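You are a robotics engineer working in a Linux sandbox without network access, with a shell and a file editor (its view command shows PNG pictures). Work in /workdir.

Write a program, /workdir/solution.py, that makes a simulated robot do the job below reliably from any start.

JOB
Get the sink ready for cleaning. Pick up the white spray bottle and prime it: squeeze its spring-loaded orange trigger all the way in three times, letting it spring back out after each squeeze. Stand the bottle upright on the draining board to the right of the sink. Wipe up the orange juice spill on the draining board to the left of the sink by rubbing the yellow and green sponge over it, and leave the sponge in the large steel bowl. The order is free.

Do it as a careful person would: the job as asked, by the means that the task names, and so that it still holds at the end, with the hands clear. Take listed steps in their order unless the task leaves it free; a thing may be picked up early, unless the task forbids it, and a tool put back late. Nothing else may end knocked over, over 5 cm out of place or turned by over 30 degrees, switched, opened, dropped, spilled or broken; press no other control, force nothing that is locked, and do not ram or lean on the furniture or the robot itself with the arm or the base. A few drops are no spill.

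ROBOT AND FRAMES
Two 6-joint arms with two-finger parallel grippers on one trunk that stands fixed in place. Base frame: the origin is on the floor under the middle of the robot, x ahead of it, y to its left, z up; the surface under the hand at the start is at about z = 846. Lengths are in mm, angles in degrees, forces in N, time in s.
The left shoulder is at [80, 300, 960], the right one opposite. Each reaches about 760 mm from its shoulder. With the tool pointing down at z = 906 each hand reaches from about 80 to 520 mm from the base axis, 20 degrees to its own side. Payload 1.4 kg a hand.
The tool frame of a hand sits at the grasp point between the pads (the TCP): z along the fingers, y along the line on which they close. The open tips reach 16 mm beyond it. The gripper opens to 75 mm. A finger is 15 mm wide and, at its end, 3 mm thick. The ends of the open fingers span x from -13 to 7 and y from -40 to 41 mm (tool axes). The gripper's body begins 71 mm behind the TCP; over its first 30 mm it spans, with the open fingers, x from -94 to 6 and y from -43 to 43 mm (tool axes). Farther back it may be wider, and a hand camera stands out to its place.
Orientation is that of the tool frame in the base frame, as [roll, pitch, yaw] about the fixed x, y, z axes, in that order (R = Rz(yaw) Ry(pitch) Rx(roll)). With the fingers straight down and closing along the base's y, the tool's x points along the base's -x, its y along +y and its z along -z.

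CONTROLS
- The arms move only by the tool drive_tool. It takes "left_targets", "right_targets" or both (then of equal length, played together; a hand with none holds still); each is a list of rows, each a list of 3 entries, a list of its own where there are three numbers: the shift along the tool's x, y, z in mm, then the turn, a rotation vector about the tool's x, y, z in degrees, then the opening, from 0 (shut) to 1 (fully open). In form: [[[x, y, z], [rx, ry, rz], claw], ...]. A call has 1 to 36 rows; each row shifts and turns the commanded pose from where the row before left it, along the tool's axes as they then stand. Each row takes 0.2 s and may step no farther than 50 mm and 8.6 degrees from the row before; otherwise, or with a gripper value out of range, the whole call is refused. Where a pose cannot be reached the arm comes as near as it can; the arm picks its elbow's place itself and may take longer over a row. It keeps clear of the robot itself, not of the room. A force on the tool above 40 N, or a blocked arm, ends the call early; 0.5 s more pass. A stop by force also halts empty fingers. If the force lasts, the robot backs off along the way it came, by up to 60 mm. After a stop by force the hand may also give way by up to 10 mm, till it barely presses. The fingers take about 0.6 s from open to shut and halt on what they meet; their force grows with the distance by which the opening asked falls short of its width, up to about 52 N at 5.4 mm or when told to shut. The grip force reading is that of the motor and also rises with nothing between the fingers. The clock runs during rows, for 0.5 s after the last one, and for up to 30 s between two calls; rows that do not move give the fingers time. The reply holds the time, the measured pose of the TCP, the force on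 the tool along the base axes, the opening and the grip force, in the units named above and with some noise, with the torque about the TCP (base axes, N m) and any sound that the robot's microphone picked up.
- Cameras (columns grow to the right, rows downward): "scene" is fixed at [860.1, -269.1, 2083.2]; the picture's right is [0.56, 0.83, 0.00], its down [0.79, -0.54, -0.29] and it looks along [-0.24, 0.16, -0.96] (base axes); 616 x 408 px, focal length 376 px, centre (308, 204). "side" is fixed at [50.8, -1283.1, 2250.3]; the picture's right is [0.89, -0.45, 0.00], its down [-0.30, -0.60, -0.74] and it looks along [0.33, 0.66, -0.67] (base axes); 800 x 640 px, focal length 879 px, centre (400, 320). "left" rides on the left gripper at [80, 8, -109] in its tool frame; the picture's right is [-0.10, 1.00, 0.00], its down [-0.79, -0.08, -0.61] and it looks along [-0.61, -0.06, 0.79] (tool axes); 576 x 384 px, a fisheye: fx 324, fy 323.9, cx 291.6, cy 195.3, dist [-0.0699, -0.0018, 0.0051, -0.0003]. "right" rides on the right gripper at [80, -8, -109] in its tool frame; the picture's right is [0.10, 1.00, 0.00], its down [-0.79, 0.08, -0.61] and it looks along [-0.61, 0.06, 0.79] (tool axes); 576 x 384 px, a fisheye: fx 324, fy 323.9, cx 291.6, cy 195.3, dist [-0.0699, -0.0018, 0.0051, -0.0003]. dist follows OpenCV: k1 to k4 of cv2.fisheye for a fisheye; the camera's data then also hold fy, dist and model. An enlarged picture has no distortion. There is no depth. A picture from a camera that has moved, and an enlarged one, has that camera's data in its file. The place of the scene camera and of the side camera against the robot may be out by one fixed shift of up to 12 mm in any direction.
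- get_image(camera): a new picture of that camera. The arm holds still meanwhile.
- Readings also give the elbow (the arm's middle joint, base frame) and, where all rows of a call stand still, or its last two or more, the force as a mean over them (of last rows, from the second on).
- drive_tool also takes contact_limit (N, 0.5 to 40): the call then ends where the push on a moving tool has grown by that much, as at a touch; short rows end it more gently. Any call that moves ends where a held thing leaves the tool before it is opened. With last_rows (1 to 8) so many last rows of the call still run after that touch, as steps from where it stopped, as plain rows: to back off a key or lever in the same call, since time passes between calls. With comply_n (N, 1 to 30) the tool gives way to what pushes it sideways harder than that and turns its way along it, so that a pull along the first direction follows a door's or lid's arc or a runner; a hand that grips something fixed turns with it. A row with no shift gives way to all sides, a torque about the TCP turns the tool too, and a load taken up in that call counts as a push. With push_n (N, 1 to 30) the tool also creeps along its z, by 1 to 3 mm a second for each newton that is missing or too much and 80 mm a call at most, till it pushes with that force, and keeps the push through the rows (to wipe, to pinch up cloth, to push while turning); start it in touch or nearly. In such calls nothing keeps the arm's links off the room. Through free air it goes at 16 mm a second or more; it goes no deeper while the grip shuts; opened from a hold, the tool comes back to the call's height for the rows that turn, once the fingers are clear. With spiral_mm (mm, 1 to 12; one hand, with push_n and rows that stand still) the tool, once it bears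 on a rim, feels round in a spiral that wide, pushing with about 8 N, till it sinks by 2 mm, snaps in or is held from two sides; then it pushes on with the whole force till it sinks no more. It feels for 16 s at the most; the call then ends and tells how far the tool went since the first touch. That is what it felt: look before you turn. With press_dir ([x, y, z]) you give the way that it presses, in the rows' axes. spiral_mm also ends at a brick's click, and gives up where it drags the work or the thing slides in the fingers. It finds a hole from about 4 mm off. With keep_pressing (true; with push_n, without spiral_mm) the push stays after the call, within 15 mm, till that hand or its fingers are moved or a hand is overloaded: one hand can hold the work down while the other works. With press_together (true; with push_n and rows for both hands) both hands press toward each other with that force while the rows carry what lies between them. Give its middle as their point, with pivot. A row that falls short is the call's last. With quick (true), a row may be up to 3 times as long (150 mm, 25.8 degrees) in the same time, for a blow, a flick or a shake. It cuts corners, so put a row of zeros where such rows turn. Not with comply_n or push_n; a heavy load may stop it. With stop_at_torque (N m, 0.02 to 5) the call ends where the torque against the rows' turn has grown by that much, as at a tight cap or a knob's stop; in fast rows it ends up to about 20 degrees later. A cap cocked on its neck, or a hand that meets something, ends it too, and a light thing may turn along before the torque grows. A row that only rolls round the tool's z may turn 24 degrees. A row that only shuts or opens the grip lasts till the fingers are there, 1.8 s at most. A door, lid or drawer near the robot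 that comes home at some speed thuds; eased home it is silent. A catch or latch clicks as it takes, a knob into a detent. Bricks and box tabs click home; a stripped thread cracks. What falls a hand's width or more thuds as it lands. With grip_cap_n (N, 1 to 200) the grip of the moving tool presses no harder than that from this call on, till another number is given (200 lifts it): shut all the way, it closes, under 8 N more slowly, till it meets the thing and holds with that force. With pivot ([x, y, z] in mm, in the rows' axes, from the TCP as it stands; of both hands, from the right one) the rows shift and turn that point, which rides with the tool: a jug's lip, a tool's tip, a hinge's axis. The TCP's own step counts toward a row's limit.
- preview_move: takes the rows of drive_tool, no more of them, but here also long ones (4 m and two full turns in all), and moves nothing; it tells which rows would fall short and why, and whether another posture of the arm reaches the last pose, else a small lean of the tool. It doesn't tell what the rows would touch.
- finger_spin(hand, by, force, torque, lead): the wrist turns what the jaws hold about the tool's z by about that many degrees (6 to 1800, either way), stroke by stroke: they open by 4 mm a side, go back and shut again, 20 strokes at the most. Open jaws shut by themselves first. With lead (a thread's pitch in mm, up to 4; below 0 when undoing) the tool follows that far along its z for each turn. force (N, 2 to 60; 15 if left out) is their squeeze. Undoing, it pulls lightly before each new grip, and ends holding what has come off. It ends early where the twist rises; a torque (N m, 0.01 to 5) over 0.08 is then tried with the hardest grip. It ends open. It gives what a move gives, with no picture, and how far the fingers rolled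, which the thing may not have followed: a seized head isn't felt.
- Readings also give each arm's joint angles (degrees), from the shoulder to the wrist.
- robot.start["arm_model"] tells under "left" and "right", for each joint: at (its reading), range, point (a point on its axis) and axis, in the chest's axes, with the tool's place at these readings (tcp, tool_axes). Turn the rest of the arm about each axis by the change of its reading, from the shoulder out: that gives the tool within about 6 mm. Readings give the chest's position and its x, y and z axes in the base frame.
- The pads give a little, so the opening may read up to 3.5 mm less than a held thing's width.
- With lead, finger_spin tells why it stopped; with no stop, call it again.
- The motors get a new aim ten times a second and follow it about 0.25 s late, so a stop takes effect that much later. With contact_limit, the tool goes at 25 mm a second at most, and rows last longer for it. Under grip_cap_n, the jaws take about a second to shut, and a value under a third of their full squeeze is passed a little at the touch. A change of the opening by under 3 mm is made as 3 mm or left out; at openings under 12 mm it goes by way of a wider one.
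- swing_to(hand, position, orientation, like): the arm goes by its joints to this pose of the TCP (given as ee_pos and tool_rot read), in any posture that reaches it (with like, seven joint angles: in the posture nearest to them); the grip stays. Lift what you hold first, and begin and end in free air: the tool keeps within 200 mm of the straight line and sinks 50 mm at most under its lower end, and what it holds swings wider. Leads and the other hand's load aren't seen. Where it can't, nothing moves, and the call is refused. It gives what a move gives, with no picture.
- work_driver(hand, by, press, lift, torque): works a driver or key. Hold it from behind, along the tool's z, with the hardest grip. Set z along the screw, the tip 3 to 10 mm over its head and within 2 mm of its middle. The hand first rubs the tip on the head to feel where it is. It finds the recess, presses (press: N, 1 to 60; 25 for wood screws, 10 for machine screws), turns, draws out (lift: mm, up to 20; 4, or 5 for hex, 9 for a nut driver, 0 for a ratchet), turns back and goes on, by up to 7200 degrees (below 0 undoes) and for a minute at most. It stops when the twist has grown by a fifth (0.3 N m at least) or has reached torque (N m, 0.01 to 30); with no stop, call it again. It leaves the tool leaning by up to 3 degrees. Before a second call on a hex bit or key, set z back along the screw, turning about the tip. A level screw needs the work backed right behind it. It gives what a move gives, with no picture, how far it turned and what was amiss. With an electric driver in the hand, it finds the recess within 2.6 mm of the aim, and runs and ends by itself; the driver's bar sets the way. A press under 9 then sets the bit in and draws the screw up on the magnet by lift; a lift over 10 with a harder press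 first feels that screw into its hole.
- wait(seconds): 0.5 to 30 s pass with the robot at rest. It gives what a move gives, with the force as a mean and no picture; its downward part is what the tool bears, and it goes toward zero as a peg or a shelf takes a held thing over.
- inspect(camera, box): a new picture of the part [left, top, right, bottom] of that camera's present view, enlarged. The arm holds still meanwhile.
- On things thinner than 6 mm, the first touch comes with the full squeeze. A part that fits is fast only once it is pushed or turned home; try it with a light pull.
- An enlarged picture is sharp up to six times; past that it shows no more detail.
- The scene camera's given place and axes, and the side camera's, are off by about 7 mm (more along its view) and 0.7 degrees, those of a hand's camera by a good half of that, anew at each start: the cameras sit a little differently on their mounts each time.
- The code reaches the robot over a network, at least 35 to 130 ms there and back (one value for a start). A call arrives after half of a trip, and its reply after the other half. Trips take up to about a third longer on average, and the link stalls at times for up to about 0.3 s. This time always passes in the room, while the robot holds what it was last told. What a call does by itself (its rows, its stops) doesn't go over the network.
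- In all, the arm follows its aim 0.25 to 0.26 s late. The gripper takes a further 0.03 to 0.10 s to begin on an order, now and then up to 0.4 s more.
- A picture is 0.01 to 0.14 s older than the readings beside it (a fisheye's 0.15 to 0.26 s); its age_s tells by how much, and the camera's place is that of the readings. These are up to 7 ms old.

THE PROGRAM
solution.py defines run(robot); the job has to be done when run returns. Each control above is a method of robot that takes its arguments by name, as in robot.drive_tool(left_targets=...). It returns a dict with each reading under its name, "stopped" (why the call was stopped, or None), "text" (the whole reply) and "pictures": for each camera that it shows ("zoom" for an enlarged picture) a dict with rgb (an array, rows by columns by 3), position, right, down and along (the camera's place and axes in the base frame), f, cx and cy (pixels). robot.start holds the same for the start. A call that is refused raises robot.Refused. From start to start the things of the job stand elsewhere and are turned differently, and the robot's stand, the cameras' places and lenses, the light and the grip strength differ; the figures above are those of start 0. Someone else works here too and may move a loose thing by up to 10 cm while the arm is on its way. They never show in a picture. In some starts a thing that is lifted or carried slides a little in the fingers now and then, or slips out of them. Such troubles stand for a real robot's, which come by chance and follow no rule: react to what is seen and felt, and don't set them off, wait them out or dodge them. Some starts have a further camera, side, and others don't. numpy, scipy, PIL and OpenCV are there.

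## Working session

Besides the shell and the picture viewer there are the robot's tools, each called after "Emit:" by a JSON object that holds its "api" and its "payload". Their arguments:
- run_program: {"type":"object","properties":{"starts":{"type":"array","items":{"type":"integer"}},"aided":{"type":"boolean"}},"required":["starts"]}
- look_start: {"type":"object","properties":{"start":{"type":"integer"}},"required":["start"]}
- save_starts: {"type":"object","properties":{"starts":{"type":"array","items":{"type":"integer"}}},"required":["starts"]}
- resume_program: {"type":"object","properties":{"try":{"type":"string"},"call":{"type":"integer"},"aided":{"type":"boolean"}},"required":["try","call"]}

Start 0 reads:
time: 0.0
left_ee_pos: [397.4, 302.6, 886.0]
left_tool_rot: [179.8, 0.2, -180.0]
left_ft_force: [-0.8, 0.4, 0.2]
left_ft_torque: [0.01, 0.02, 0.02]
left_gripper_width: 75.0
left_gripper_force: 0.1
left_joint angles: [-0.3, 26.6, 0.0, 93.2, 60.0, 90.2, -0.3]
left_elbow: [198.1, 301.1, 1195.9]
right_ee_pos: [398.1, -301.1, 884.5]
right_tool_rot: [179.6, 0.2, 180.0]
right_ft_force: [0.6, 0.3, -0.5]
right_ft_torque: [-0.01, 0.01, 0.03]
right_gripper_width: 75.0
right_gripper_force: 0.1
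right_joint angles: [-0.3, 26.8, 0.0, 93.2, 59.8, 89.6, -0.3]
right_elbow: [199.0, -301.2, 1195.8]
chest position: [0.3, -0.0, 959.9]
chest axes: [[1.0, 0.0, 0.0], [0.0, 1.0, 0.0], [0.0, 0.0, 1.0]]
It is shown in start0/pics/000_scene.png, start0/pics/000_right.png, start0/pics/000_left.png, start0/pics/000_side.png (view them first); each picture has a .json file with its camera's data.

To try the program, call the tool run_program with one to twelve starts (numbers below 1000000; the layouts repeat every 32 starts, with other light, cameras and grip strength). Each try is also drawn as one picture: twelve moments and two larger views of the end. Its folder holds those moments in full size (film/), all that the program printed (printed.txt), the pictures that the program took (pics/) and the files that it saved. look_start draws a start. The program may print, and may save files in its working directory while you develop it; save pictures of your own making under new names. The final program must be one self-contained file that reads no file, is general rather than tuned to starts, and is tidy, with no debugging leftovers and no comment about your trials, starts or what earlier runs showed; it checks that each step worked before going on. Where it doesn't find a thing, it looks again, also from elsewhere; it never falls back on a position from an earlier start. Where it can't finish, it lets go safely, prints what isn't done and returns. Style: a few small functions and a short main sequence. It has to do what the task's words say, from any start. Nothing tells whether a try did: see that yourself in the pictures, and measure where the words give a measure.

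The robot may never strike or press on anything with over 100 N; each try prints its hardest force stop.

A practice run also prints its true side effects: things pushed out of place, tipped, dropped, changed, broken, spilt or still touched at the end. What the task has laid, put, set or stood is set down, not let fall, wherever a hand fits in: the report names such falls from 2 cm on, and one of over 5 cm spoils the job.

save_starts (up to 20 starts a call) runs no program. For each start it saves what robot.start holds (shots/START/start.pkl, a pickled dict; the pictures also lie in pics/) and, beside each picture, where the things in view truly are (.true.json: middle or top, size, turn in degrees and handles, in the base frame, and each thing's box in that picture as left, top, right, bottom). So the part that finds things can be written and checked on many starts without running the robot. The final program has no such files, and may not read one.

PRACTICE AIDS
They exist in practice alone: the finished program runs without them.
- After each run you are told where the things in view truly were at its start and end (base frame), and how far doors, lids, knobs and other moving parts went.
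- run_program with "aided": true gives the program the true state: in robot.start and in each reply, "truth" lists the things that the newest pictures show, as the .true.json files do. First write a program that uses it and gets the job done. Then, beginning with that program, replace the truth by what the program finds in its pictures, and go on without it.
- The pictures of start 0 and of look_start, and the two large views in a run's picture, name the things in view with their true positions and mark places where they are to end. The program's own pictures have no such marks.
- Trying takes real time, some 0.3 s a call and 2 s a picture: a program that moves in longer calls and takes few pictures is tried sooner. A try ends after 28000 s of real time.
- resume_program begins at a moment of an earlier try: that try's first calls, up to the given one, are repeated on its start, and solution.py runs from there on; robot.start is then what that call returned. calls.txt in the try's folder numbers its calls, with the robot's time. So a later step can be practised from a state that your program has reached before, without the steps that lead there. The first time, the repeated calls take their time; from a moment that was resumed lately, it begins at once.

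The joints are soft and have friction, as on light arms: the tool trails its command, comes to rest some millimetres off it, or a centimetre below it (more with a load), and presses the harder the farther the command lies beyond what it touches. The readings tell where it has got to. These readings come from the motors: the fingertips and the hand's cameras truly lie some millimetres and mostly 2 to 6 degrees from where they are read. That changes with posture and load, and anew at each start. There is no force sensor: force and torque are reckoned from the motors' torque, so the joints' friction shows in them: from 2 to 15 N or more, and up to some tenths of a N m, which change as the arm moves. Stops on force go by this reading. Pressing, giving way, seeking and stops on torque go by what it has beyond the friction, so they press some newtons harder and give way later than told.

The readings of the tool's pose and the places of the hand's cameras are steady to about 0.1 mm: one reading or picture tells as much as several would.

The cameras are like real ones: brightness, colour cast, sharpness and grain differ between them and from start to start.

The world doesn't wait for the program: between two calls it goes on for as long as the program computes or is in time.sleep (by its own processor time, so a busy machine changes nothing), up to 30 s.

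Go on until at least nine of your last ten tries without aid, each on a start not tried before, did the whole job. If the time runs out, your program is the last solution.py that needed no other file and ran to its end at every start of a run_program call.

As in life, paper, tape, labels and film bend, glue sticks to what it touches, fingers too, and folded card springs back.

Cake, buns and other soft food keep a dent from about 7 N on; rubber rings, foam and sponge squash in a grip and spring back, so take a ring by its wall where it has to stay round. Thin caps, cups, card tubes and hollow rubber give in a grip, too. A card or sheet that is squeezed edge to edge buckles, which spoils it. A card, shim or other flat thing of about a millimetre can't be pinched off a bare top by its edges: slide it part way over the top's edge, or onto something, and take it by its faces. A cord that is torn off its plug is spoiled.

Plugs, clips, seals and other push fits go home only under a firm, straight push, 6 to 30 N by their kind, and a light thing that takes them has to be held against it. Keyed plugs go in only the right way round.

```bash
cd /workdir; ls -laR . | head -50; cat start0/pics/*.json; nproc; free -g; python3 -c "import cv2, scipy, numpy, sys; print(cv2.__version__, scipy.__version__, numpy.__version__, sys.version)"; pip list 2>/dev/null
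```

```text
.:
total 16
drwxr-xr-x  4 agent agent 4096 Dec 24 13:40 .
drwxr-xr-x 22 root  root  4096 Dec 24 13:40 ..
drwxr-xr-x  2 agent agent 4096 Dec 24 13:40 pics
drwxr-xr-x  3 agent agent 4096 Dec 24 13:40 start0

./pics:
total 8
drwxr-xr-x 2 agent agent 4096 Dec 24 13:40 .
drwxr-xr-x 4 agent agent 4096 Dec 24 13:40 ..

./start0:
total 12
drwxr-xr-x 3 agent agent 4096 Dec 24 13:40 .
drwxr-xr-x 4 agent agent 4096 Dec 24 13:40 ..
drwxr-xr-x 2 agent agent 4096 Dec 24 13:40 pics

./start0/pics:
total 1984
drwxr-xr-x 2 agent agent   4096 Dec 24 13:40 .
drwxr-xr-x 3 agent agent   4096 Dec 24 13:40 ..
-rw-r--r-- 1 agent agent    274 Jan  1  1970 000_left.json
-rw-r--r-- 1 agent agent 336630 Jan  1  1970 000_left.png
-rw-r--r-- 1 agent agent    274 Jan  1  1970 000_right.json
-rw-r--r-- 1 agent agent 374804 Jan  1  1970 000_right.png
-rw-r--r-- 1 agent agent    196 Jan  1  1970 000_scene.json
-rw-r--r-- 1 agent agent 469048 Jan  1  1970 000_scene.png
-rw-r--r-- 1 agent agent    197 Jan  1  1970 000_side.json
-rw-r--r-- 1 agent agent 816093 Jan  1  1970 000_side.png
{"position": [316.6, 310.8, 995.1], "right": [0.0962, 0.9954, 0.0044], "down": [0.7858, -0.0786, 0.6134], "along": [0.6109, -0.0555, -0.7897], "f": 324.0, "cx": 291.6, "cy": 195.3, "fy": 323.9, "dist": [-0.0699, -0.0018, 0.0051, -0.0003], "model": "fisheye", "age_s": 0.241}{"position": [316.3, -309.6, 994.9], "right": [-0.0983, 0.9951, 0.0082], "down": [0.7855, 0.0726, 0.6146], "along": [0.6111, 0.0668, -0.7888], "f": 324.0, "cx": 291.6, "cy": 195.3, "fy": 323.9, "dist": [-0.0699, -0.0018, 0.0051, -0.0003], "model": "fisheye", "age_s": 0.226}{"position": [860.1, -269.1, 2083.2], "right": [0.5644, 0.8255, 0.0], "down": [0.7895, -0.5398, -0.2921], "along": [-0.2411, 0.1649, -0.9564], "f": 376.2, "cx": 308.0, "cy":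 204.0, "age_s": 0.105}{"position": [50.8, -1283.1, 2250.3], "right": [0.8932, -0.4497, 0.0], "down": [-0.3003, -0.5964, -0.7444], "along": [0.3348, 0.6649, -0.6677], "f": 879.2, "cx": 400.0, "cy": 320.0, "age_s": 0.099}2
               total        used        free      shared  buff/cache   available
Mem:               3           0           3           0           0           3
Swap:              0           0           0
4.12.0 1.16.1 2.3.5 3.13.15 (main, Aug  5 2026, 12:25:43) [GCC 15.3.0]
```

View /workdir/start0/pics/000_scene.png

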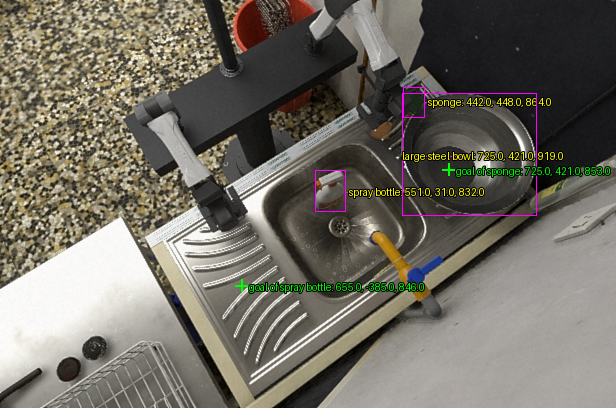

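View /workdir/start0/pics/000_side.png

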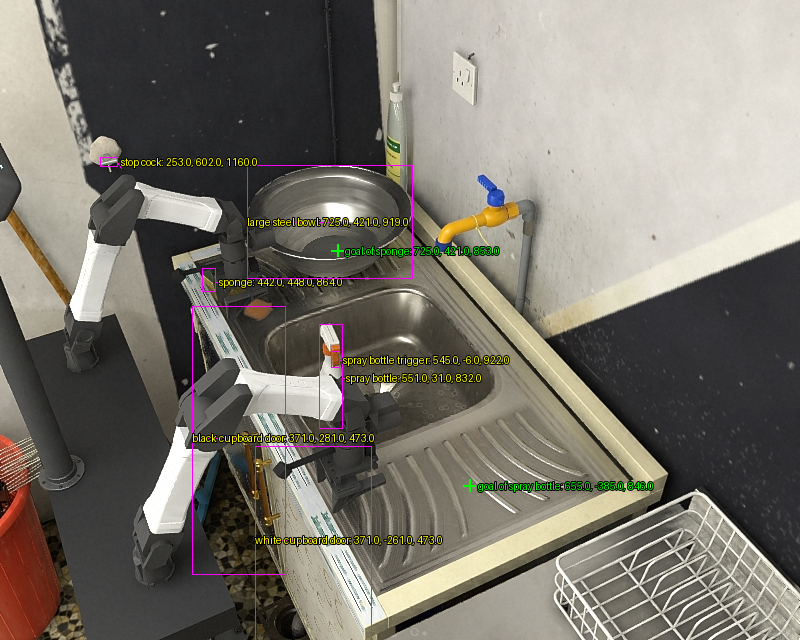

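View /workdir/start0/pics/000_left.png

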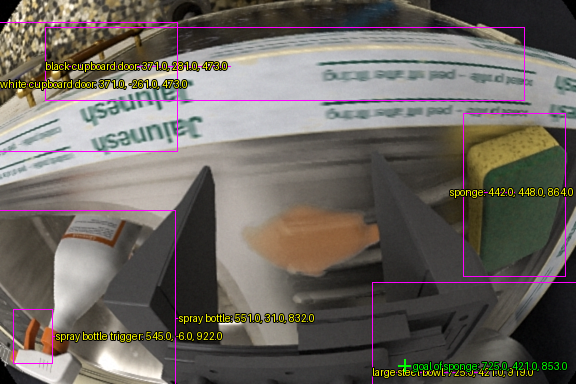

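View /workdir/start0/pics/000_right.png

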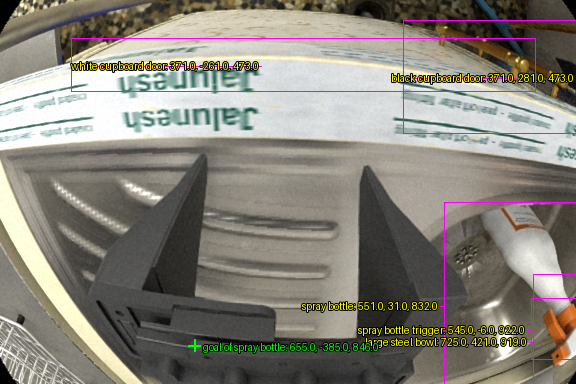

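Emit:
{"api": "save_starts", "payload": {"starts": [0,1,2,3,4,5,6,7,8,9,10,11,12,13,14,15]}}

```text
shots/0: start.pkl, pics/000_scene.true.json, pics/000_right.true.json, pics/000_left.true.json, pics/000_side.true.json
shots/1: start.pkl, pics/000_scene.true.json, pics/000_right.true.json, pics/000_left.true.json, pics/000_side.true.json
shots/2: start.pkl, pics/000_scene.true.json, pics/000_right.true.json, pics/000_left.true.json, pics/000_side.true.json
shots/3: start.pkl, pics/000_scene.true.json, pics/000_right.true.json, pics/000_left.true.json, pics/000_side.true.json
shots/4: start.pkl, pics/000_scene.true.json, pics/000_right.true.json, pics/000_left.true.json, pics/000_side.true.json
shots/5: start.pkl, pics/000_scene.true.json, pics/000_right.true.json, pics/000_left.true.json, pics/000_side.true.json
shots/6: start.pkl, pics/000_scene.true.json, pics/000_right.true.json, pics/000_left.true.json, pics/000_side.true.json
shots/7: start.pkl, pics/000_scene.true.json, pics/000_right.true.json, pics/000_left.true.json, pics/000_side.true.json
shots/8: start.pkl, pics/000_scene.true.json, pics/000_right.true.json, pics/000_left.true.json, pics/000_side.true.json
shots/9: start.pkl, pics/000_scene.true.json, pics/000_right.true.json, pics/000_left.true.json, pics/000_side.true.json
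shots/10: start.pkl, pics/000_scene.true.json, pics/000_right.true.json, pics/000_left.true.json, pics/000_side.true.json
shots/11: start.pkl, pics/000_scene.true.json, pics/000_right.true.json, pics/000_left.true.json, pics/000_side.true.json
shots/12: start.pkl, pics/000_scene.true.json, pics/000_right.true.json, pics/000_left.true.json, pics/000_side.true.json
shots/13: start.pkl, pics/000_scene.true.json, pics/000_right.true.json, pics/000_left.true.json, pics/000_side.true.json
shots/14: start.pkl, pics/000_scene.true.json, pics/000_right.true.json, pics/000_left.true.json, pics/000_side.true.json
shots/15: start.pkl, pics/000_scene.true.json, pics/000_right.true.json, pics/000_left.true.json, pics/000_side.true.json
```

```bash
cd /workdir; ls shots/0 shots/0/pics; cat shots/0/pics/000_scene.true.json; echo; cat shots/0/pics/000_side.true.json; echo; cat shots/0/pics/000_left.true.json; echo; python3 -c "
import pickle
s=pickle.load(open('shots/0/start.pkl','rb'))
for k,v in s.items():
    if k=='pictures':
        for c,p in v.items():
            print(c,{a:(b if a!='rgb' else b.shape) for a,b in p.items()})
    else: print(k,repr(v))
"
```

```text
shots/0:
pics
start.pkl

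shots/0/pics:
000_left.json
000_left.png
000_left.true.json
000_right.json
000_right.png
000_right.true.json
000_scene.json
000_scene.png
000_scene.true.json
000_side.json
000_side.png
000_side.true.json
{"time_s": 0.0, "things": [{"name": "spray bottle", "centre": [551.0, 31.0, 832.0], "size": [111.0, 58.0, 270.0], "yaw": 82.0, "tilt": 0, "foot_top_z": [697.0, 967.0], "box": [315, 170, 345, 211]}, {"name": "spray bottle trigger", "centre": [545.0, -6.0, 922.0], "handles": [[544.0, -13.0, 917.0]], "moves": "turns", "axis": [0.99, -0.15, 0.0], "pivot": [546.0, -2.0, 945.0], "now": -0.0, "shut_open": [0.0, 20.0]}, {"name": "right draining board", "top": [655.0, -385.0, 846.0], "size": [250.0, 440.0], "yaw": -90.0}, {"name": "sponge", "centre": [442.0, 448.0, 864.0], "corners": [[494.0, 432.0, 875.0], [477.0, 489.0, 876.0], [390.0, 464.0, 852.0], [408.0, 406.0, 851.0]], "top_z": 881.0, "box": [403, 87, 424, 117]}, {"name": "large steel bowl", "centre": [725.0, 421.0, 919.0], "size": [407.0, 407.0, 145.0], "yaw": -90.0, "tilt": 0, "foot_top_z": [846.0, 992.0], "box": [402, 93, 536, 215]}, {"name": "black cupboard door", "centre": [371.0, 281.0, 473.0], "handles": [[337.0, 52.0, 605.0]], "moves": "turns", "axis": [0.0, 0.0, -1.0], "pivot": [365.0, 548.0, 470.0], "now": 0.0, "shut_open": [0.0, 92.0]}, {"name": "white cupboard door", "centre": [371.0, -261.0, 473.0], "handles": [[337.0, -32.0, 600.0]], "moves": "turns", "axis": [0.0, 0.0, 1.0], "pivot": [365.0, -532.0, 470.0], "now": 0.0, "shut_open": [0.0, 110.0]}, {"name": "stop cock", "centre": [253.0, 602.0, 1160.0], "handles": [[253.0, 599.0, 1160.0]], "moves": "turns", "axis": [0.0, -1.0, 0.0], "pivot": [253.0, 610.0, 1160.0], "now": 90.0, "shut_open": [0.0, 90.0]}]}
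{"time_s": 0.0, "things": [{"name": "spray bottle", "centre": [551.0, 31.0, 832.0], "size": [111.0, 58.0, 270.0], "yaw": 82.0, "tilt": 0, "foot_top_z": [697.0, 967.0], "box": [319, 324, 342, 428]}, {"name": "spray bottle trigger", "centre": [545.0, -6.0, 922.0], "handles": [[544.0, -13.0, 917.0]], "moves": "turns", "axis": [0.99, -0.15, 0.0], "pivot": [546.0, -2.0, 945.0], "now": -0.0, "shut_open": [0.0, 20.0], "box": [331, 351, 339, 367]}, {"name": "right draining board", "top": [655.0, -385.0, 846.0], "size": [250.0, 440.0], "yaw": -90.0}, {"name": "sponge", "centre": [442.0, 448.0, 864.0], "corners": [[494.0, 432.0, 875.0], [477.0, 489.0, 876.0], [390.0, 464.0, 852.0], [408.0, 406.0, 851.0]], "top_z": 881.0, "box": [202, 268, 215, 291]}, {"name": "large steel bowl", "centre": [725.0, 421.0, 919.0], "size": [407.0, 407.0, 145.0], "yaw": -90.0, "tilt": 0, "foot_top_z": [846.0, 992.0], "box": [247, 165, 412, 278]}, {"name": "black cupboard door", "centre": [371.0, 281.0, 473.0], "handles": [[337.0, 52.0, 605.0]], "moves": "turns", "axis": [0.0, 0.0, -1.0], "pivot": [365.0, 548.0, 470.0], "now": 0.0, "shut_open": [0.0, 92.0], "box": [192, 306, 285, 574]}, {"name": "white cupboard door", "centre": [371.0, -261.0, 473.0], "handles": [[337.0, -32.0, 600.0]], "moves": "turns", "axis": [0.0, 0.0, 1.0], "pivot": [365.0, -532.0, 470.0], "now": 0.0, "shut_open": [0.0, 110.0], "box": [255, 446, 371, 640]}, {"name": "stop cock", "centre": [253.0, 602.0, 1160.0], "handles": [[253.0, 599.0, 1160.0]], "moves": "turns", "axis": [0.0, -1.0, 0.0], "pivot": [253.0, 610.0, 1160.0], "now": 90.0, "shut_open": [0.0, 90.0], "box": [100, 157, 117, 166]}]}
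{"time_s": 0.0, "things": [{"name": "spray bottle", "centre": [551.0, 31.0, 832.0], "size": [111.0, 58.0, 270.0], "yaw": 82.0, "tilt": 0, "foot_top_z": [697.0, 967.0], "box": [-18, 210, 175, 429]}, {"name": "spray bottle trigger", "centre": [545.0, -6.0, 922.0], "handles": [[544.0, -13.0, 917.0]], "moves": "turns", "axis": [0.99, -0.15, 0.0], "pivot": [546.0, -2.0, 945.0], "now": -0.0, "shut_open": [0.0, 20.0], "box": [13, 309, 52, 363]}, {"name": "right draining board", "top": [655.0, -385.0, 846.0], "size": [250.0, 440.0], "yaw": -90.0}, {"name": "sponge", "centre": [442.0, 448.0, 864.0], "corners": [[494.0, 432.0, 875.0], [477.0, 489.0, 876.0], [390.0, 464.0, 852.0], [408.0, 406.0, 851.0]], "top_z": 881.0, "box": [463, 113, 565, 276]}, {"name": "large steel bowl", "centre": [725.0, 421.0, 919.0], "size": [407.0, 407.0, 145.0], "yaw": -90.0, "tilt": 0, "foot_top_z": [846.0, 992.0], "box": [372, 282, 607, 462]}, {"name": "black cupboard door", "centre": [371.0, 281.0, 473.0], "handles": [[337.0, 52.0, 605.0]], "moves": "turns", "axis": [0.0, 0.0, -1.0], "pivot": [365.0, 548.0, 470.0], "now": 0.0, "shut_open": [0.0, 92.0], "box": [45, 27, 524, 100]}, {"name": "white cupboard door", "centre": [371.0, -261.0, 473.0], "handles": [[337.0, -32.0, 600.0]], "moves": "turns", "axis": [0.0, 0.0, 1.0], "pivot": [365.0, -532.0, 470.0], "now": 0.0, "shut_open": [0.0, 110.0], "box": [-43, 22, 177, 151]}, {"name": "stop cock", "centre": [253.0, 602.0, 1160.0], "handles": [[253.0, 599.0, 1160.0]], "moves": "turns", "axis": [0.0, -1.0, 0.0], "pivot": [253.0, 610.0, 1160.0], "now": 90.0, "shut_open": [0.0, 90.0]}]}
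stopped None
text 'time: 0.0\nleft_ee_pos: [397.4, 302.6, 886.0]\nleft_tool_rot: [179.8, 0.2, -180.0]\nleft_ft_force: [-0.8, 0.4, 0.2]\nleft_ft_torque: [0.01, 0.02, 0.02]\nleft_gripper_width: 75.0\nleft_gripper_force: 0.1\nleft_joint angles: [-0.3, 26.6, 0.0, 93.2, 60.0, 90.2, -0.3]\nleft_elbow: [198.1, 301.1, 1195.9]\nright_ee_pos: [398.1, -301.1, 884.5]\nright_tool_rot: [179.6, 0.2, 180.0]\nright_ft_force: [0.6, 0.3, -0.5]\nright_ft_torque: [-0.01, 0.01, 0.03]\nright_gripper_width: 75.0\nright_gripper_force: 0.1\nright_joint angles: [-0.3, 26.8, 0.0, 93.2, 59.8, 89.6, -0.3]\nright_elbow: [199.0, -301.2, 1195.8]\nchest position: [0.3, -0.0, 959.9]\nchest axes: [[1.0, 0.0, 0.0], [0.0, 1.0, 0.0], [0.0, 0.0, 1.0]]'
time 0.0
left_ee_pos [397.4, 302.6, 886.0]
left_tool_rot [179.8, 0.2, -180.0]
left_ft_force [-0.8, 0.4, 0.2]
left_ft_torque [0.01, 0.02, 0.02]
left_gripper_width 75.0
left_gripper_force 0.1
left_joint angles [-0.3, 26.6, 0.0, 93.2, 60.0, 90.2, -0.3]
left_elbow [198.1, 301.1, 1195.9]
right_ee_pos [398.1, -301.1, 884.5]
right_tool_rot [179.6, 0.2, 180.0]
right_ft_force [0.6, 0.3, -0.5]
right_ft_torque [-0.01, 0.01, 0.03]
right_gripper_width 75.0
right_gripper_force 0.1
right_joint angles [-0.3, 26.8, 0.0, 93.2, 59.8, 89.6, -0.3]
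right_elbow [199.0, -301.2, 1195.8]
chest position [0.3, -0.0, 959.9]
chest axes [[1.0, 0.0, 0.0], [0.0, 1.0, 0.0], [0.0, 0.0, 1.0]]
scene {'position': array([ 860.1, -269.1, 2083.2]), 'right': array([0.5644, 0.8255, 0.    ]), 'down': array([ 0.7895, -0.5398, -0.2921]), 'along': array([-0.2411,  0.1649, -0.9564]), 'f': 376.2, 'cx': 308.0, 'cy': 204.0, 'age_s': 0.105, 'rgb': (408, 616, 3)}
right {'position': array([ 316.3, -309.6,  994.9]), 'right': array([-0.0983,  0.9951,  0.0082]), 'down': array([0.7855, 0.0726, 0.6146]), 'along': array([ 0.6111,  0.0668, -0.7888]), 'f': 324.0, 'cx': 291.6, 'cy': 195.3, 'fy': 323.9, 'dist': array([-0.0699, -0.0018,  0.0051, -0.0003]), 'model': 'fisheye', 'age_s': 0.226, 'rgb': (384, 576, 3)}
left {'position': array([316.6, 310.8, 995.1]), 'right': array([0.0962, 0.9954, 0.0044]), 'down': array([ 0.7858, -0.0786,  0.6134]), 'along': array([ 0.6109, -0.0555, -0.7897]), 'f': 324.0, 'cx': 291.6, 'cy': 195.3, 'fy': 323.9, 'dist': array([-0.0699, -0.0018,  0.0051, -0.0003]), 'model': 'fisheye', 'age_s': 0.241, 'rgb': (384, 576, 3)}
side {'position': array([   50.8, -1283.1,  2250.3]), 'right': array([ 0.8932, -0.4497,  0.    ]), 'down': array([-0.3003, -0.5964, -0.7444]), 'along': array([ 0.3348,  0.6649, -0.6677]), 'f': 879.2, 'cx': 400.0, 'cy': 320.0, 'age_s': 0.099, 'rgb': (640, 800, 3)}
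arm_model {'left': {'at': [-0.32, 26.6, 0.0, 93.19, 60.05, 90.2, -0.3], 'range': [[-148.0, 173.0], [-88.0, 118.0], [0.0, 0.0], [2.0, 175.0], [-88.0, 88.0], [2.0, 178.0], [-118.0, 118.0]], 'point': [[60.0, 300.0, -40.9], [80.0, 300.1, 0.0], [80.0, 300.1, 0.0], [198.2, 300.8, 236.1], [440.6, 302.1, 166.4], [480.3, 302.4, 92.5], [440.9, 302.3, 57.1]], 'axis': [[0.0, 0.0, -1.0], [-0.0056, 1.0, 0.0], [0.0, 0.0, 0.0], [-0.0056, 1.0, 0.0], [-0.0056, 1.0, 0.0], [1.0, 0.0056, 0.0028], [-0.0028, -0.0035, 1.0]], 'slides': [False, False, False, False, False, False, False], 'tcp': [397.3, 302.7, -74.0], 'tool_axes': [[-1.0, -0.0004, -0.0028], [-0.0004, 1.0, 0.0035], [0.0028, 0.0035, -1.0]]}, 'right': {'at': [-0.34, 26.82, 0.0, 93.24, 59.78, 89.55, -0.33], 'range': [[-148.0, 173.0], [-88.0, 118.0], [0.0, 0.0], [2.0, 175.0], [-88.0, 88.0], [2.0, 178.0], [-118.0, 118.0]], 'point': [[60.0, -300.0, -40.9], [80.0, -300.1, 0.0], [80.0, -300.1, 0.0], [199.1, -300.8, 235.6], [441.2, -302.3, 164.8], [480.9, -302.5, 90.9], [441.5, -302.0, 55.5]], 'axis': [[0.0, 0.0, 1.0], [0.006, 1.0, 0.0], [0.0, 0.0, 0.0], [0.006, 1.0, 0.0], [0.006, 1.0, 0.0], [-1.0, 0.006, -0.0027], [0.0027, 0.0078, -1.0]], 'slides': [False, False, False, False, False, False, False], 'tcp': [397.9, -301.0, -75.6], 'tool_axes': [[-1.0, 0.0002, -0.0027], [0.0002, 1.0, 0.0078], [0.0027, 0.0078, -1.0]]}}
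```

Emit:
{"api": "save_starts", "payload": {"starts": [16,17,18,19,20,21,22,23,24,25,26,27,28,29,30,31]}}

```text
shots/16: start.pkl, pics/000_scene.true.json, pics/000_right.true.json, pics/000_left.true.json, pics/000_side.true.json
shots/17: start.pkl, pics/000_scene.true.json, pics/000_right.true.json, pics/000_left.true.json, pics/000_side.true.json
shots/18: start.pkl, pics/000_scene.true.json, pics/000_right.true.json, pics/000_left.true.json, pics/000_side.true.json
shots/19: start.pkl, pics/000_scene.true.json, pics/000_right.true.json, pics/000_left.true.json, pics/000_side.true.json
shots/20: start.pkl, pics/000_scene.true.json, pics/000_right.true.json, pics/000_left.true.json, pics/000_side.true.json
shots/21: start.pkl, pics/000_scene.true.json, pics/000_right.true.json, pics/000_left.true.json, pics/000_side.true.json
shots/22: start.pkl, pics/000_scene.true.json, pics/000_right.true.json, pics/000_left.true.json, pics/000_side.true.json
shots/23: start.pkl, pics/000_scene.true.json, pics/000_right.true.json, pics/000_left.true.json, pics/000_side.true.json
shots/24: start.pkl, pics/000_scene.true.json, pics/000_right.true.json, pics/000_left.true.json
shots/25: start.pkl, pics/000_scene.true.json, pics/000_right.true.json, pics/000_left.true.json, pics/000_side.true.json
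shots/26: start.pkl, pics/000_scene.true.json, pics/000_right.true.json, pics/000_left.true.json, pics/000_side.true.json
shots/27: start.pkl, pics/000_scene.true.json, pics/000_right.true.json, pics/000_left.true.json, pics/000_side.true.json
shots/28: start.pkl, pics/000_scene.true.json, pics/000_right.true.json, pics/000_left.true.json
shots/29: start.pkl, pics/000_scene.true.json, pics/000_right.true.json, pics/000_left.true.json, pics/000_side.true.json
shots/30: start.pkl, pics/000_scene.true.json, pics/000_right.true.json, pics/000_left.true.json, pics/000_side.true.json
start 31: the simulator could not run this start; take another
```

```bash
cd /workdir; mkdir -p dev; cat > dev/summ.py <<'E'
import pickle, json, glob, os, numpy as np
for i in sorted(int(os.path.basename(p)) for p in glob.glob('shots/*')):
    s=pickle.load(open(f'shots/{i}/start.pkl','rb'))
    T={}
    for f in glob.glob(f'shots/{i}/pics/*.true.json'):
        for t in json.load(open(f))['things']: T[t['name']]=t
    b=T.get('spray bottle',{}); tr=T.get('spray bottle trigger',{}); sp=T.get('sponge',{}); bw=T.get('large steel bowl',{}); rb=T.get('right draining board',{})
    print(i, list(s['pictures']), 'L',s['left_ee_pos'],'R',s['right_ee_pos'], 'chest',s['chest position'])
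    print('   bottle',b.get('centre'),b.get('size'),b.get('yaw'),b.get('tilt'),b.get('foot_top_z'),'trig',tr.get('handles'),tr.get('pivot'),tr.get('axis'))
    print('   sponge',sp.get('centre'),sp.get('corners'),sp.get('top_z'), sp.get('size'), sp.get('yaw'))
    print('   bowl',bw.get('centre'),bw.get('size'),'board',rb.get('top'),rb.get('size'),rb.get('yaw'), [n for n in T if n not in('spray bottle','spray bottle trigger','sponge','large steel bowl','right draining board','black cupboard door','white cupboard door','stop cock')])
    print('   scene',s['pictures']['scene']['position'],s['pictures']['scene']['f'],s['pictures']['scene']['rgb'].shape)
E
python3 dev/summ.py
```

```text
0 ['scene', 'right', 'left', 'side'] L [397.4, 302.6, 886.0] R [398.1, -301.1, 884.5] chest [0.3, -0.0, 959.9]
   bottle [551.0, 31.0, 832.0] [111.0, 58.0, 270.0] 82.0 0 [697.0, 967.0] trig [[544.0, -13.0, 917.0]] [546.0, -2.0, 945.0] [0.99, -0.15, 0.0]
   sponge [442.0, 448.0, 864.0] [[494.0, 432.0, 875.0], [477.0, 489.0, 876.0], [390.0, 464.0, 852.0], [408.0, 406.0, 851.0]] 881.0 None None
   bowl [725.0, 421.0, 919.0] [407.0, 407.0, 145.0] board [655.0, -385.0, 846.0] [250.0, 440.0] -90.0 []
   scene [ 860.1 -269.1 2083.2] 376.2 (408, 616, 3)
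1 ['scene', 'right', 'left', 'side'] L [306.0, 301.7, 885.3] R [397.8, -297.4, 884.2] chest [-0.1, 0.1, 959.9]
   bottle [457.0, 8.0, 832.0] [111.0, 58.0, 270.0] 90.0 0 [697.0, 967.0] trig [[457.0, -35.0, 917.0]] [457.0, -24.0, 945.0] [1.0, 0.01, 0.0]
   sponge [376.0, 363.0, 862.0] [[405.0, 318.0, 876.0], [406.0, 408.0, 876.0], [346.0, 408.0, 862.0], [346.0, 318.0, 876.0]] 878.0 None None
   bowl [675.0, 371.0, 919.0] [407.0, 407.0, 145.0] board [605.0, -435.0, 846.0] [250.0, 440.0] -90.0 []
   scene [ 659.1  342.2 2113.4] 372.8 (408, 616, 3)
2 ['scene', 'right', 'left', 'side'] L [398.1, 300.2, 884.7] R [397.7, -299.6, 883.2] chest [-0.0, 0.0, 960.1]
   bottle [462.0, 108.0, 832.0] [111.0, 58.0, 270.0] -120.0 0 [697.0, 967.0] trig [[484.0, 146.0, 917.0]] [479.0, 136.0, 945.0] [-0.86, 0.51, 0.0]
   sponge [413.0, 546.0, 863.0] [[453.0, 582.0, 863.0], [395.0, 597.0, 850.0], [373.0, 510.0, 850.0], [431.0, 495.0, 850.0]] 878.0 None None
   bowl [675.0, 471.0, 919.0] [407.0, 407.0, 145.0] board [605.0, -335.0, 846.0] [250.0, 440.0] -90.0 []
   scene [ -67.8  509.8 1899.5] 520.4 (408, 616, 3)
3 ['scene', 'right', 'left', 'side'] L [398.1, 299.9, 885.4] R [399.0, -299.4, 884.5] chest [0.1, 0.0, 960.1]
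   bottle [501.0, 66.0, 832.0] [111.0, 58.0, 270.0] 177.0 0 [697.0, 967.0] trig [[545.0, 64.0, 917.0]] [534.0, 64.0, 945.0] [0.05, 1.0, 0.0]
   sponge [413.0, 464.0, 863.0] [[455.0, 497.0, 863.0], [398.0, 516.0, 850.0], [371.0, 430.0, 850.0], [428.0, 412.0, 850.0]] 878.0 None None
   bowl [675.0, 421.0, 919.0] [407.0, 407.0, 145.0] board [605.0, -385.0, 846.0] [250.0, 440.0] -90.0 []
   scene [   25.  -1114.   1768.9] 509.0 (408, 616, 3)
4 ['scene', 'right', 'left', 'side'] L [397.4, 299.6, 885.5] R [399.2, -300.5, 884.6] chest [0.1, -0.0, 960.0]
   bottle [692.0, 110.0, 832.0] [111.0, 58.0, 270.0] -159.0 0 [697.0, 967.0] trig [[733.0, 126.0, 917.0]] [723.0, 122.0, 945.0] [-0.36, 0.93, 0.0]
   sponge [435.0, 556.0, 863.0] [[467.0, 513.0, 850.0], [463.0, 602.0, 876.0], [403.0, 599.0, 850.0], [407.0, 510.0, 850.0]] 878.0 None None
   bowl [710.0, 477.0, 919.0] [407.0, 407.0, 145.0] board [655.0, -335.0, 846.0] [250.0, 440.0] -90.0 []
   scene [-102.8  517.3 1869.8] 470.3 (408, 616, 3)
5 ['scene', 'right', 'left', 'side'] L [396.6, 303.0, 884.7] R [397.3, -302.9, 884.1] chest [-0.2, 0.2, 960.0]
   bottle [696.0, 38.0, 832.0] [111.0, 58.0, 270.0] 55.0 0 [697.0, 967.0] trig [[670.0, 2.0, 917.0]] [677.0, 11.0, 945.0] [0.82, -0.58, 0.0]
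   sponge [446.0, 470.0, 863.0] [[479.0, 513.0, 850.0], [419.0, 517.0, 864.0], [413.0, 427.0, 876.0], [473.0, 423.0, 850.0]] 878.0 None None
   bowl [725.0, 471.0, 919.0] [407.0, 407.0, 145.0] board [655.0, -335.0, 846.0] [250.0, 440.0] -90.0 []
   scene [ 225.4   19.8 2115.6] 541.6 (408, 616, 3)
6 ['scene', 'right', 'left', 'side'] L [398.5, 300.2, 870.4] R [396.3, -300.5, 884.4] chest [-0.1, 0.0, 960.0]
   bottle [580.0, -54.0, 832.0] [111.0, 58.0, 270.0] 138.0 0 [697.0, 967.0] trig [[612.0, -83.0, 917.0]] [604.0, -76.0, 945.0] [0.67, 0.74, 0.0]
   sponge [397.0, 443.0, 863.0] [[442.0, 472.0, 863.0], [388.0, 496.0, 850.0], [352.0, 414.0, 850.0], [406.0, 390.0, 850.0]] 878.0 None None
   bowl [675.0, 371.0, 919.0] [407.0, 407.0, 145.0] board [605.0, -435.0, 846.0] [250.0, 440.0] -90.0 []
   scene [  -26.4 -1314.6  1374.6] 560.5 (408, 616, 3)
7 ['scene', 'right', 'left', 'side'] L [397.0, 300.6, 885.4] R [399.1, -298.2, 884.9] chest [0.0, -0.1, 960.2]
   bottle [639.0, 94.0, 832.0] [111.0, 58.0, 270.0] -21.0 0 [697.0, 967.0] trig [[598.0, 109.0, 917.0]] [608.0, 105.0, 945.0] [-0.36, -0.93, 0.0]
   sponge [397.0, 567.0, 864.0] [[434.0, 527.0, 875.0], [420.0, 616.0, 854.0], [361.0, 607.0, 853.0], [375.0, 517.0, 875.0]] 882.0 None None
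   bowl [675.0, 471.0, 919.0] [407.0, 407.0, 145.0] board [605.0, -335.0, 846.0] [250.0, 440.0] -90.0 []
   scene [  37.5 -906.  1984.9] 465.6 (408, 616, 3)
8 ['scene', 'right', 'left', 'side'] L [394.2, 299.4, 890.8] R [397.2, -297.0, 884.1] chest [0.0, 0.1, 960.2]
   bottle [620.0, 104.0, 832.0] [111.0, 58.0, 270.0] 28.0 0 [697.0, 967.0] trig [[581.0, 84.0, 917.0]] [591.0, 89.0, 945.0] [0.47, -0.88, 0.0]
   sponge [467.0, 526.0, 863.0] [[503.0, 486.0, 864.0], [490.0, 575.0, 876.0], [431.0, 566.0, 850.0], [444.0, 477.0, 850.0]] 878.0 None None
   bowl [725.0, 521.0, 919.0] [407.0, 407.0, 145.0] board [655.0, -285.0, 846.0] [250.0, 440.0] -90.0 []
   scene [ 272.1  367.7 2101.6] 433.4 (408, 616, 3)
9 ['scene', 'right', 'left', 'side'] L [398.2, 299.6, 885.9] R [398.8, -300.1, 884.6] chest [0.1, -0.1, 959.9]
   bottle [499.0, 27.0, 832.0] [111.0, 58.0, 270.0] 89.0 0 [697.0, 967.0] trig [[498.0, -17.0, 917.0]] [498.0, -6.0, 945.0] [1.0, -0.02, 0.0]
   sponge [395.0, 599.0, 863.0] [[443.0, 575.0, 850.0], [398.0, 653.0, 863.0], [347.0, 623.0, 850.0], [392.0, 545.0, 850.0]] 878.0 None None
   bowl [675.0, 521.0, 919.0] [407.0, 407.0, 145.0] board [605.0, -285.0, 846.0] [250.0, 440.0] -90.0 []
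   scene [  89.1  145.1 2083.6] 545.0 (408, 616, 3)
10 ['scene', 'right', 'left', 'side'] L [398.7, 303.1, 885.7] R [397.8, -302.7, 884.3] chest [0.0, 0.2, 959.9]
   bottle [583.0, -5.0, 832.0] [111.0, 58.0, 270.0] -139.0 0 [697.0, 967.0] trig [[616.0, 23.0, 917.0]] [608.0, 16.0, 945.0] [-0.65, 0.76, 0.0]
   sponge [398.0, 461.0, 863.0] [[451.0, 470.0, 850.0], [410.0, 514.0, 850.0], [345.0, 452.0, 863.0], [386.0, 408.0, 850.0]] 878.0 None None
   bowl [675.0, 421.0, 919.0] [407.0, 407.0, 145.0] board [605.0, -385.0, 846.0] [250.0, 440.0] -90.0 []
   scene [  500.7 -1359.   2268.7] 560.5 (408, 616, 3)
11 ['scene', 'right', 'left', 'side'] L [306.3, 301.6, 884.8] R [397.2, -299.3, 884.3] chest [0.0, 0.1, 960.0]
   bottle [509.0, 14.0, 832.0] [111.0, 58.0, 270.0] -96.0 0 [697.0, 967.0] trig [[514.0, 58.0, 917.0]] [513.0, 47.0, 945.0] [-0.99, 0.1, 0.0]
   sponge [410.0, 450.0, 863.0] [[450.0, 413.0, 876.0], [430.0, 500.0, 863.0], [371.0, 487.0, 850.0], [391.0, 400.0, 850.0]] 878.0 None None
   bowl [675.0, 371.0, 919.0] [407.0, 407.0, 145.0] board [605.0, -435.0, 846.0] [250.0, 440.0] -90.0 []
   scene [ 135.8   79.6 2098.7] 498.3 (408, 616, 3)
12 ['scene', 'right', 'left', 'side'] L [398.5, 300.8, 885.1] R [396.9, -300.2, 884.1] chest [0.1, 0.0, 959.9]
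   bottle [569.0, 69.0, 832.0] [111.0, 58.0, 270.0] -109.0 0 [697.0, 967.0] trig [[583.0, 110.0, 917.0]] [579.0, 100.0, 945.0] [-0.94, 0.33, 0.0]
   sponge [453.0, 561.0, 863.0] [[506.0, 570.0, 851.0], [424.0, 607.0, 852.0], [400.0, 551.0, 876.0], [482.0, 515.0, 875.0]] 880.0 None None
   bowl [725.0, 471.0, 919.0] [407.0, 407.0, 145.0] board [655.0, -335.0, 846.0] [250.0, 440.0] -90.0 []
   scene [ 616.   310.2 2151.2] 350.4 (408, 616, 3)
13 ['scene', 'right', 'left', 'side'] L [397.1, 299.5, 884.8] R [397.3, -299.3, 884.1] chest [-0.0, -0.1, 960.1]
   bottle [629.0, 137.0, 832.0] [111.0, 58.0, 270.0] 32.0 0 [697.0, 967.0] trig [[592.0, 114.0, 917.0]] [601.0, 120.0, 945.0] [0.52, -0.85, 0.0]
   sponge [432.0, 515.0, 863.0] [[470.0, 477.0, 864.0], [453.0, 565.0, 850.0], [394.0, 554.0, 850.0], [411.0, 466.0, 876.0]] 878.0 None None
   bowl [725.0, 471.0, 919.0] [407.0, 407.0, 145.0] board [655.0, -335.0, 846.0] [250.0, 440.0] -90.0 []
   scene [ 334.9  470.9 2090.2] 390.3 (408, 616, 3)
14 ['scene', 'right', 'left', 'side'] L [397.5, 301.1, 885.5] R [395.6, -302.9, 884.3] chest [0.1, 0.0, 959.9]
   bottle [555.0, -3.0, 832.0] [111.0, 58.0, 270.0] 26.0 0 [697.0, 967.0] trig [[516.0, -22.0, 917.0]] [526.0, -17.0, 945.0] [0.44, -0.9, 0.0]
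   sponge [400.0, 509.0, 863.0] [[450.0, 529.0, 850.0], [363.0, 548.0, 876.0], [350.0, 489.0, 850.0], [437.0, 470.0, 850.0]] 878.0 None None
   bowl [675.0, 471.0, 919.0] [407.0, 407.0, 145.0] board [605.0, -335.0, 846.0] [250.0, 440.0] -90.0 []
   scene [ 157.1  249.8 2101.1] 444.2 (408, 616, 3)
15 ['scene', 'right', 'left', 'side'] L [397.3, 299.4, 885.9] R [399.3, -299.5, 884.5] chest [0.1, 0.1, 960.1]
   bottle [499.0, 104.0, 832.0] [111.0, 58.0, 270.0] 52.0 0 [697.0, 967.0] trig [[473.0, 70.0, 917.0]] [480.0, 78.0, 945.0] [0.79, -0.61, 0.0]
   sponge [394.0, 462.0, 863.0] [[442.0, 438.0, 863.0], [435.0, 497.0, 850.0], [346.0, 486.0, 850.0], [353.0, 427.0, 850.0]] 878.0 None None
   bowl [670.0, 477.0, 919.0] [407.0, 407.0, 145.0] board [605.0, -335.0, 846.0] [250.0, 440.0] -90.0 []
   scene [ 565.   456.4 2122.1] 362.1 (408, 616, 3)
16 ['scene', 'right', 'left', 'side'] L [394.4, 302.6, 888.0] R [397.9, -301.7, 884.6] chest [0.1, -0.1, 960.0]
   bottle [602.0, 108.0, 832.0] [111.0, 58.0, 270.0] -6.0 0 [697.0, 967.0] trig [[558.0, 113.0, 917.0]] [569.0, 112.0, 945.0] [-0.11, -0.99, 0.0]
   sponge [398.0, 599.0, 863.0] [[446.0, 623.0, 864.0], [357.0, 635.0, 850.0], [350.0, 575.0, 864.0], [439.0, 564.0, 876.0]] 878.0 None None
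   bowl [675.0, 521.0, 919.0] [407.0, 407.0, 145.0] board [605.0, -285.0, 846.0] [250.0, 440.0] -90.0 []
   scene [ 181.8 -724.9 1636.2] 353.9 (408, 616, 3)
17 ['scene', 'right', 'left', 'side'] L [399.2, 302.2, 884.9] R [397.5, -302.0, 884.5] chest [0.0, -0.1, 960.3]
   bottle [522.0, 44.0, 832.0] [111.0, 58.0, 270.0] 104.0 0 [697.0, 967.0] trig [[532.0, 1.0, 917.0]] [529.0, 12.0, 945.0] [0.97, 0.24, 0.0]
   sponge [389.0, 485.0, 862.0] [[430.0, 449.0, 876.0], [406.0, 536.0, 876.0], [348.0, 520.0, 876.0], [372.0, 433.0, 876.0]] 878.0 None None
   bowl [675.0, 471.0, 919.0] [407.0, 407.0, 145.0] board [605.0, -335.0, 846.0] [250.0, 440.0] -90.0 []
   scene [ -35.4  553.3 1923.3] 439.7 (408, 616, 3)
18 ['scene', 'right', 'left', 'side'] L [396.6, 302.2, 886.3] R [397.1, -301.1, 884.1] chest [-0.1, -0.3, 960.1]
   bottle [536.0, -34.0, 832.0] [111.0, 58.0, 270.0] 6.0 0 [697.0, 967.0] trig [[492.0, -39.0, 917.0]] [503.0, -38.0, 945.0] [0.1, -0.99, 0.0]
   sponge [406.0, 461.0, 862.0] [[460.0, 463.0, 876.0], [425.0, 512.0, 876.0], [352.0, 459.0, 876.0], [387.0, 410.0, 876.0]] 878.0 None None
   bowl [675.0, 471.0, 919.0] [407.0, 407.0, 145.0] board [605.0, -335.0, 846.0] [250.0, 440.0] -90.0 []
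   scene [ 759.5 -590.4 1893.3] 317.4 (408, 616, 3)
19 ['scene', 'right', 'left', 'side'] L [395.9, 299.8, 886.9] R [398.3, -300.5, 884.6] chest [-0.1, 0.1, 960.0]
   bottle [647.0, -44.0, 832.0] [111.0, 58.0, 270.0] -101.0 0 [697.0, 967.0] trig [[656.0, -1.0, 917.0]] [654.0, -12.0, 945.0] [-0.98, 0.2, 0.0]
   sponge [436.0, 463.0, 862.0] [[467.0, 419.0, 876.0], [464.0, 509.0, 876.0], [404.0, 507.0, 862.0], [407.0, 417.0, 876.0]] 878.0 None None
   bowl [725.0, 471.0, 919.0] [407.0, 407.0, 145.0] board [655.0, -335.0, 846.0] [250.0, 440.0] -90.0 []
   scene [ 321.3  446.4 2095. ] 343.1 (408, 616, 3)
20 ['scene', 'right', 'left', 'side'] L [399.5, 299.1, 885.4] R [397.4, -299.4, 884.1] chest [0.2, -0.1, 959.9]
   bottle [559.0, 3.0, 832.0] [111.0, 58.0, 270.0] 104.0 0 [697.0, 967.0] trig [[569.0, -40.0, 917.0]] [566.0, -29.0, 945.0] [0.97, 0.24, 0.0]
   sponge [445.0, 423.0, 863.0] [[495.0, 444.0, 850.0], [407.0, 461.0, 850.0], [395.0, 402.0, 850.0], [483.0, 385.0, 863.0]] 878.0 None None
   bowl [725.0, 421.0, 919.0] [407.0, 407.0, 145.0] board [655.0, -385.0, 846.0] [250.0, 440.0] -90.0 []
   scene [  843.8 -1160.7  1820.3] 458.2 (408, 616, 3)
21 ['scene', 'right', 'left', 'side'] L [396.6, 297.5, 873.9] R [396.2, -299.7, 884.3] chest [0.1, -0.1, 960.2]
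   bottle [576.0, -117.0, 832.0] [111.0, 58.0, 270.0] -137.0 0 [697.0, 967.0] trig [[608.0, -88.0, 917.0]] [600.0, -95.0, 945.0] [-0.68, 0.73, 0.0]
   sponge [393.0, 401.0, 863.0] [[444.0, 382.0, 876.0], [391.0, 455.0, 876.0], [342.0, 420.0, 876.0], [395.0, 347.0, 850.0]] 878.0 None None
   bowl [675.0, 371.0, 919.0] [407.0, 407.0, 145.0] board [605.0, -435.0, 846.0] [250.0, 440.0] -90.0 []
   scene [ 335.2  424.8 2080.2] 367.6 (408, 616, 3)
22 ['scene', 'right', 'left', 'side'] L [396.7, 299.8, 885.3] R [398.5, -299.6, 884.1] chest [0.1, 0.0, 959.9]
   bottle [568.0, -7.0, 832.0] [111.0, 58.0, 270.0] 143.0 0 [697.0, 967.0] trig [[603.0, -33.0, 917.0]] [594.0, -27.0, 945.0] [0.6, 0.8, 0.0]
   sponge [405.0, 515.0, 863.0] [[456.0, 534.0, 864.0], [368.0, 555.0, 876.0], [354.0, 496.0, 864.0], [442.0, 475.0, 850.0]] 878.0 None None
   bowl [675.0, 471.0, 919.0] [407.0, 407.0, 145.0] board [605.0, -335.0, 846.0] [250.0, 440.0] -90.0 []
   scene [ -50.1 -826.7 1237.4] 502.3 (408, 616, 3)
23 ['scene', 'right', 'left', 'side'] L [399.2, 299.1, 884.5] R [395.5, -297.4, 884.0] chest [-0.1, 0.0, 960.0]
   bottle [564.0, 7.0, 832.0] [111.0, 58.0, 270.0] -120.0 0 [697.0, 967.0] trig [[586.0, 45.0, 917.0]] [580.0, 35.0, 945.0] [-0.87, 0.5, 0.0]
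   sponge [400.0, 509.0, 863.0] [[454.0, 513.0, 876.0], [417.0, 560.0, 850.0], [346.0, 505.0, 850.0], [383.0, 458.0, 864.0]] 878.0 None None
   bowl [675.0, 471.0, 919.0] [407.0, 407.0, 145.0] board [605.0, -335.0, 846.0] [250.0, 440.0] -90.0 []
   scene [ 495.2  532.5 2086.3] 336.2 (408, 616, 3)
24 ['scene', 'right', 'left'] L [398.6, 302.7, 885.9] R [395.3, -302.3, 884.7] chest [0.0, 0.0, 960.0]
   bottle [516.0, 32.0, 832.0] [111.0, 58.0, 270.0] -132.0 0 [697.0, 967.0] trig [[545.0, 64.0, 917.0]] [537.0, 56.0, 945.0] [-0.75, 0.67, 0.0]
   sponge [406.0, 549.0, 863.0] [[450.0, 518.0, 876.0], [452.0, 578.0, 864.0], [362.0, 580.0, 850.0], [360.0, 520.0, 864.0]] 878.0 None None
   bowl [675.0, 471.0, 919.0] [407.0, 407.0, 145.0] board [605.0, -335.0, 846.0] [250.0, 440.0] -90.0 []
   scene [  738.5 -1121.6  1815.7] 460.4 (408, 616, 3)
25 ['scene', 'right', 'left', 'side'] L [398.4, 303.4, 884.4] R [396.6, -301.9, 884.5] chest [0.1, 0.0, 959.9]
   bottle [556.0, 34.0, 832.0] [111.0, 58.0, 270.0] -27.0 0 [697.0, 967.0] trig [[517.0, 54.0, 917.0]] [527.0, 49.0, 945.0] [-0.45, -0.89, 0.0]
   sponge [397.0, 588.0, 863.0] [[451.0, 593.0, 850.0], [413.0, 640.0, 850.0], [343.0, 583.0, 863.0], [381.0, 536.0, 850.0]] 878.0 None None
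   bowl [675.0, 521.0, 919.0] [407.0, 407.0, 145.0] board [605.0, -285.0, 846.0] [250.0, 440.0] -90.0 []
   scene [  394.5 -1676.   1340.5] 560.5 (408, 616, 3)
26 ['scene', 'right', 'left', 'side'] L [396.4, 300.6, 884.8] R [397.9, -299.5, 883.8] chest [0.0, 0.1, 960.0]
   bottle [618.0, -67.0, 832.0] [111.0, 58.0, 270.0] 101.0 0 [697.0, 967.0] trig [[627.0, -110.0, 917.0]] [625.0, -99.0, 945.0] [0.98, 0.19, 0.0]
   sponge [409.0, 555.0, 864.0] [[454.0, 584.0, 852.0], [399.0, 608.0, 852.0], [363.0, 525.0, 876.0], [418.0, 501.0, 875.0]] 881.0 None None
   bowl [675.0, 471.0, 919.0] [407.0, 407.0, 145.0] board [605.0, -335.0, 846.0] [250.0, 440.0] -90.0 []
   scene [ 211.6  275.7 2116. ] 403.5 (408, 616, 3)
27 ['scene', 'right', 'left', 'side'] L [398.4, 303.2, 885.7] R [397.2, -297.2, 884.1] chest [-0.2, -0.1, 960.1]
   bottle [708.0, 28.0, 832.0] [111.0, 58.0, 270.0] -4.0 0 [697.0, 967.0] trig [[664.0, 31.0, 917.0]] [675.0, 30.0, 945.0] [-0.07, -1.0, 0.0]
   sponge [449.0, 552.0, 863.0] [[494.0, 582.0, 876.0], [439.0, 605.0, 851.0], [404.0, 523.0, 876.0], [459.0, 499.0, 875.0]] 879.0 None None
   bowl [725.0, 471.0, 919.0] [407.0, 407.0, 145.0] board [655.0, -335.0, 846.0] [250.0, 440.0] -90.0 []
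   scene [ 483.3  541.6 2080. ] 341.0 (408, 616, 3)
28 ['scene', 'right', 'left'] L [398.9, 300.4, 884.6] R [399.4, -299.3, 883.8] chest [0.0, -0.2, 960.0]
   bottle [514.0, 108.0, 832.0] [111.0, 58.0, 270.0] -122.0 0 [697.0, 967.0] trig [[537.0, 145.0, 917.0]] [531.0, 136.0, 945.0] [-0.85, 0.53, 0.0]
   sponge [398.0, 551.0, 863.0] [[452.0, 543.0, 876.0], [426.0, 597.0, 850.0], [345.0, 558.0, 850.0], [371.0, 504.0, 864.0]] 878.0 None None
   bowl [675.0, 471.0, 919.0] [407.0, 407.0, 145.0] board [605.0, -335.0, 846.0] [250.0, 440.0] -90.0 []
   scene [-454.9  502.9 1409.2] 550.9 (408, 616, 3)
29 ['scene', 'right', 'left', 'side'] L [397.4, 299.7, 884.6] R [396.8, -297.5, 884.1] chest [-0.0, -0.1, 960.0]
   bottle [559.0, -40.0, 832.0] [111.0, 58.0, 270.0] 140.0 0 [697.0, 967.0] trig [[592.0, -67.0, 917.0]] [584.0, -60.0, 945.0] [0.64, 0.77, 0.0]
   sponge [439.0, 548.0, 864.0] [[491.0, 533.0, 875.0], [433.0, 602.0, 877.0], [386.0, 563.0, 853.0], [444.0, 495.0, 850.0]] 881.0 None None
   bowl [725.0, 471.0, 919.0] [407.0, 407.0, 145.0] board [655.0, -335.0, 846.0] [250.0, 440.0] -90.0 []
   scene [ 696.7  401.2 2126.1] 371.2 (408, 616, 3)
30 ['scene', 'right', 'left', 'side'] L [397.2, 296.7, 872.1] R [397.5, -298.6, 884.5] chest [-0.2, 0.1, 959.9]
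   bottle [589.0, -129.0, 832.0] [111.0, 58.0, 270.0] 152.0 0 [697.0, 967.0] trig [[628.0, -149.0, 917.0]] [618.0, -144.0, 945.0] [0.47, 0.88, 0.0]
   sponge [394.0, 422.0, 863.0] [[447.0, 427.0, 875.0], [410.0, 473.0, 850.0], [340.0, 417.0, 851.0], [378.0, 370.0, 876.0]] 880.0 None None
   bowl [675.0, 371.0, 919.0] [407.0, 407.0, 145.0] board [605.0, -435.0, 846.0] [250.0, 440.0] -90.0 []
   scene [  209.5 -1396.8  1341.1] 560.5 (408, 616, 3)
```

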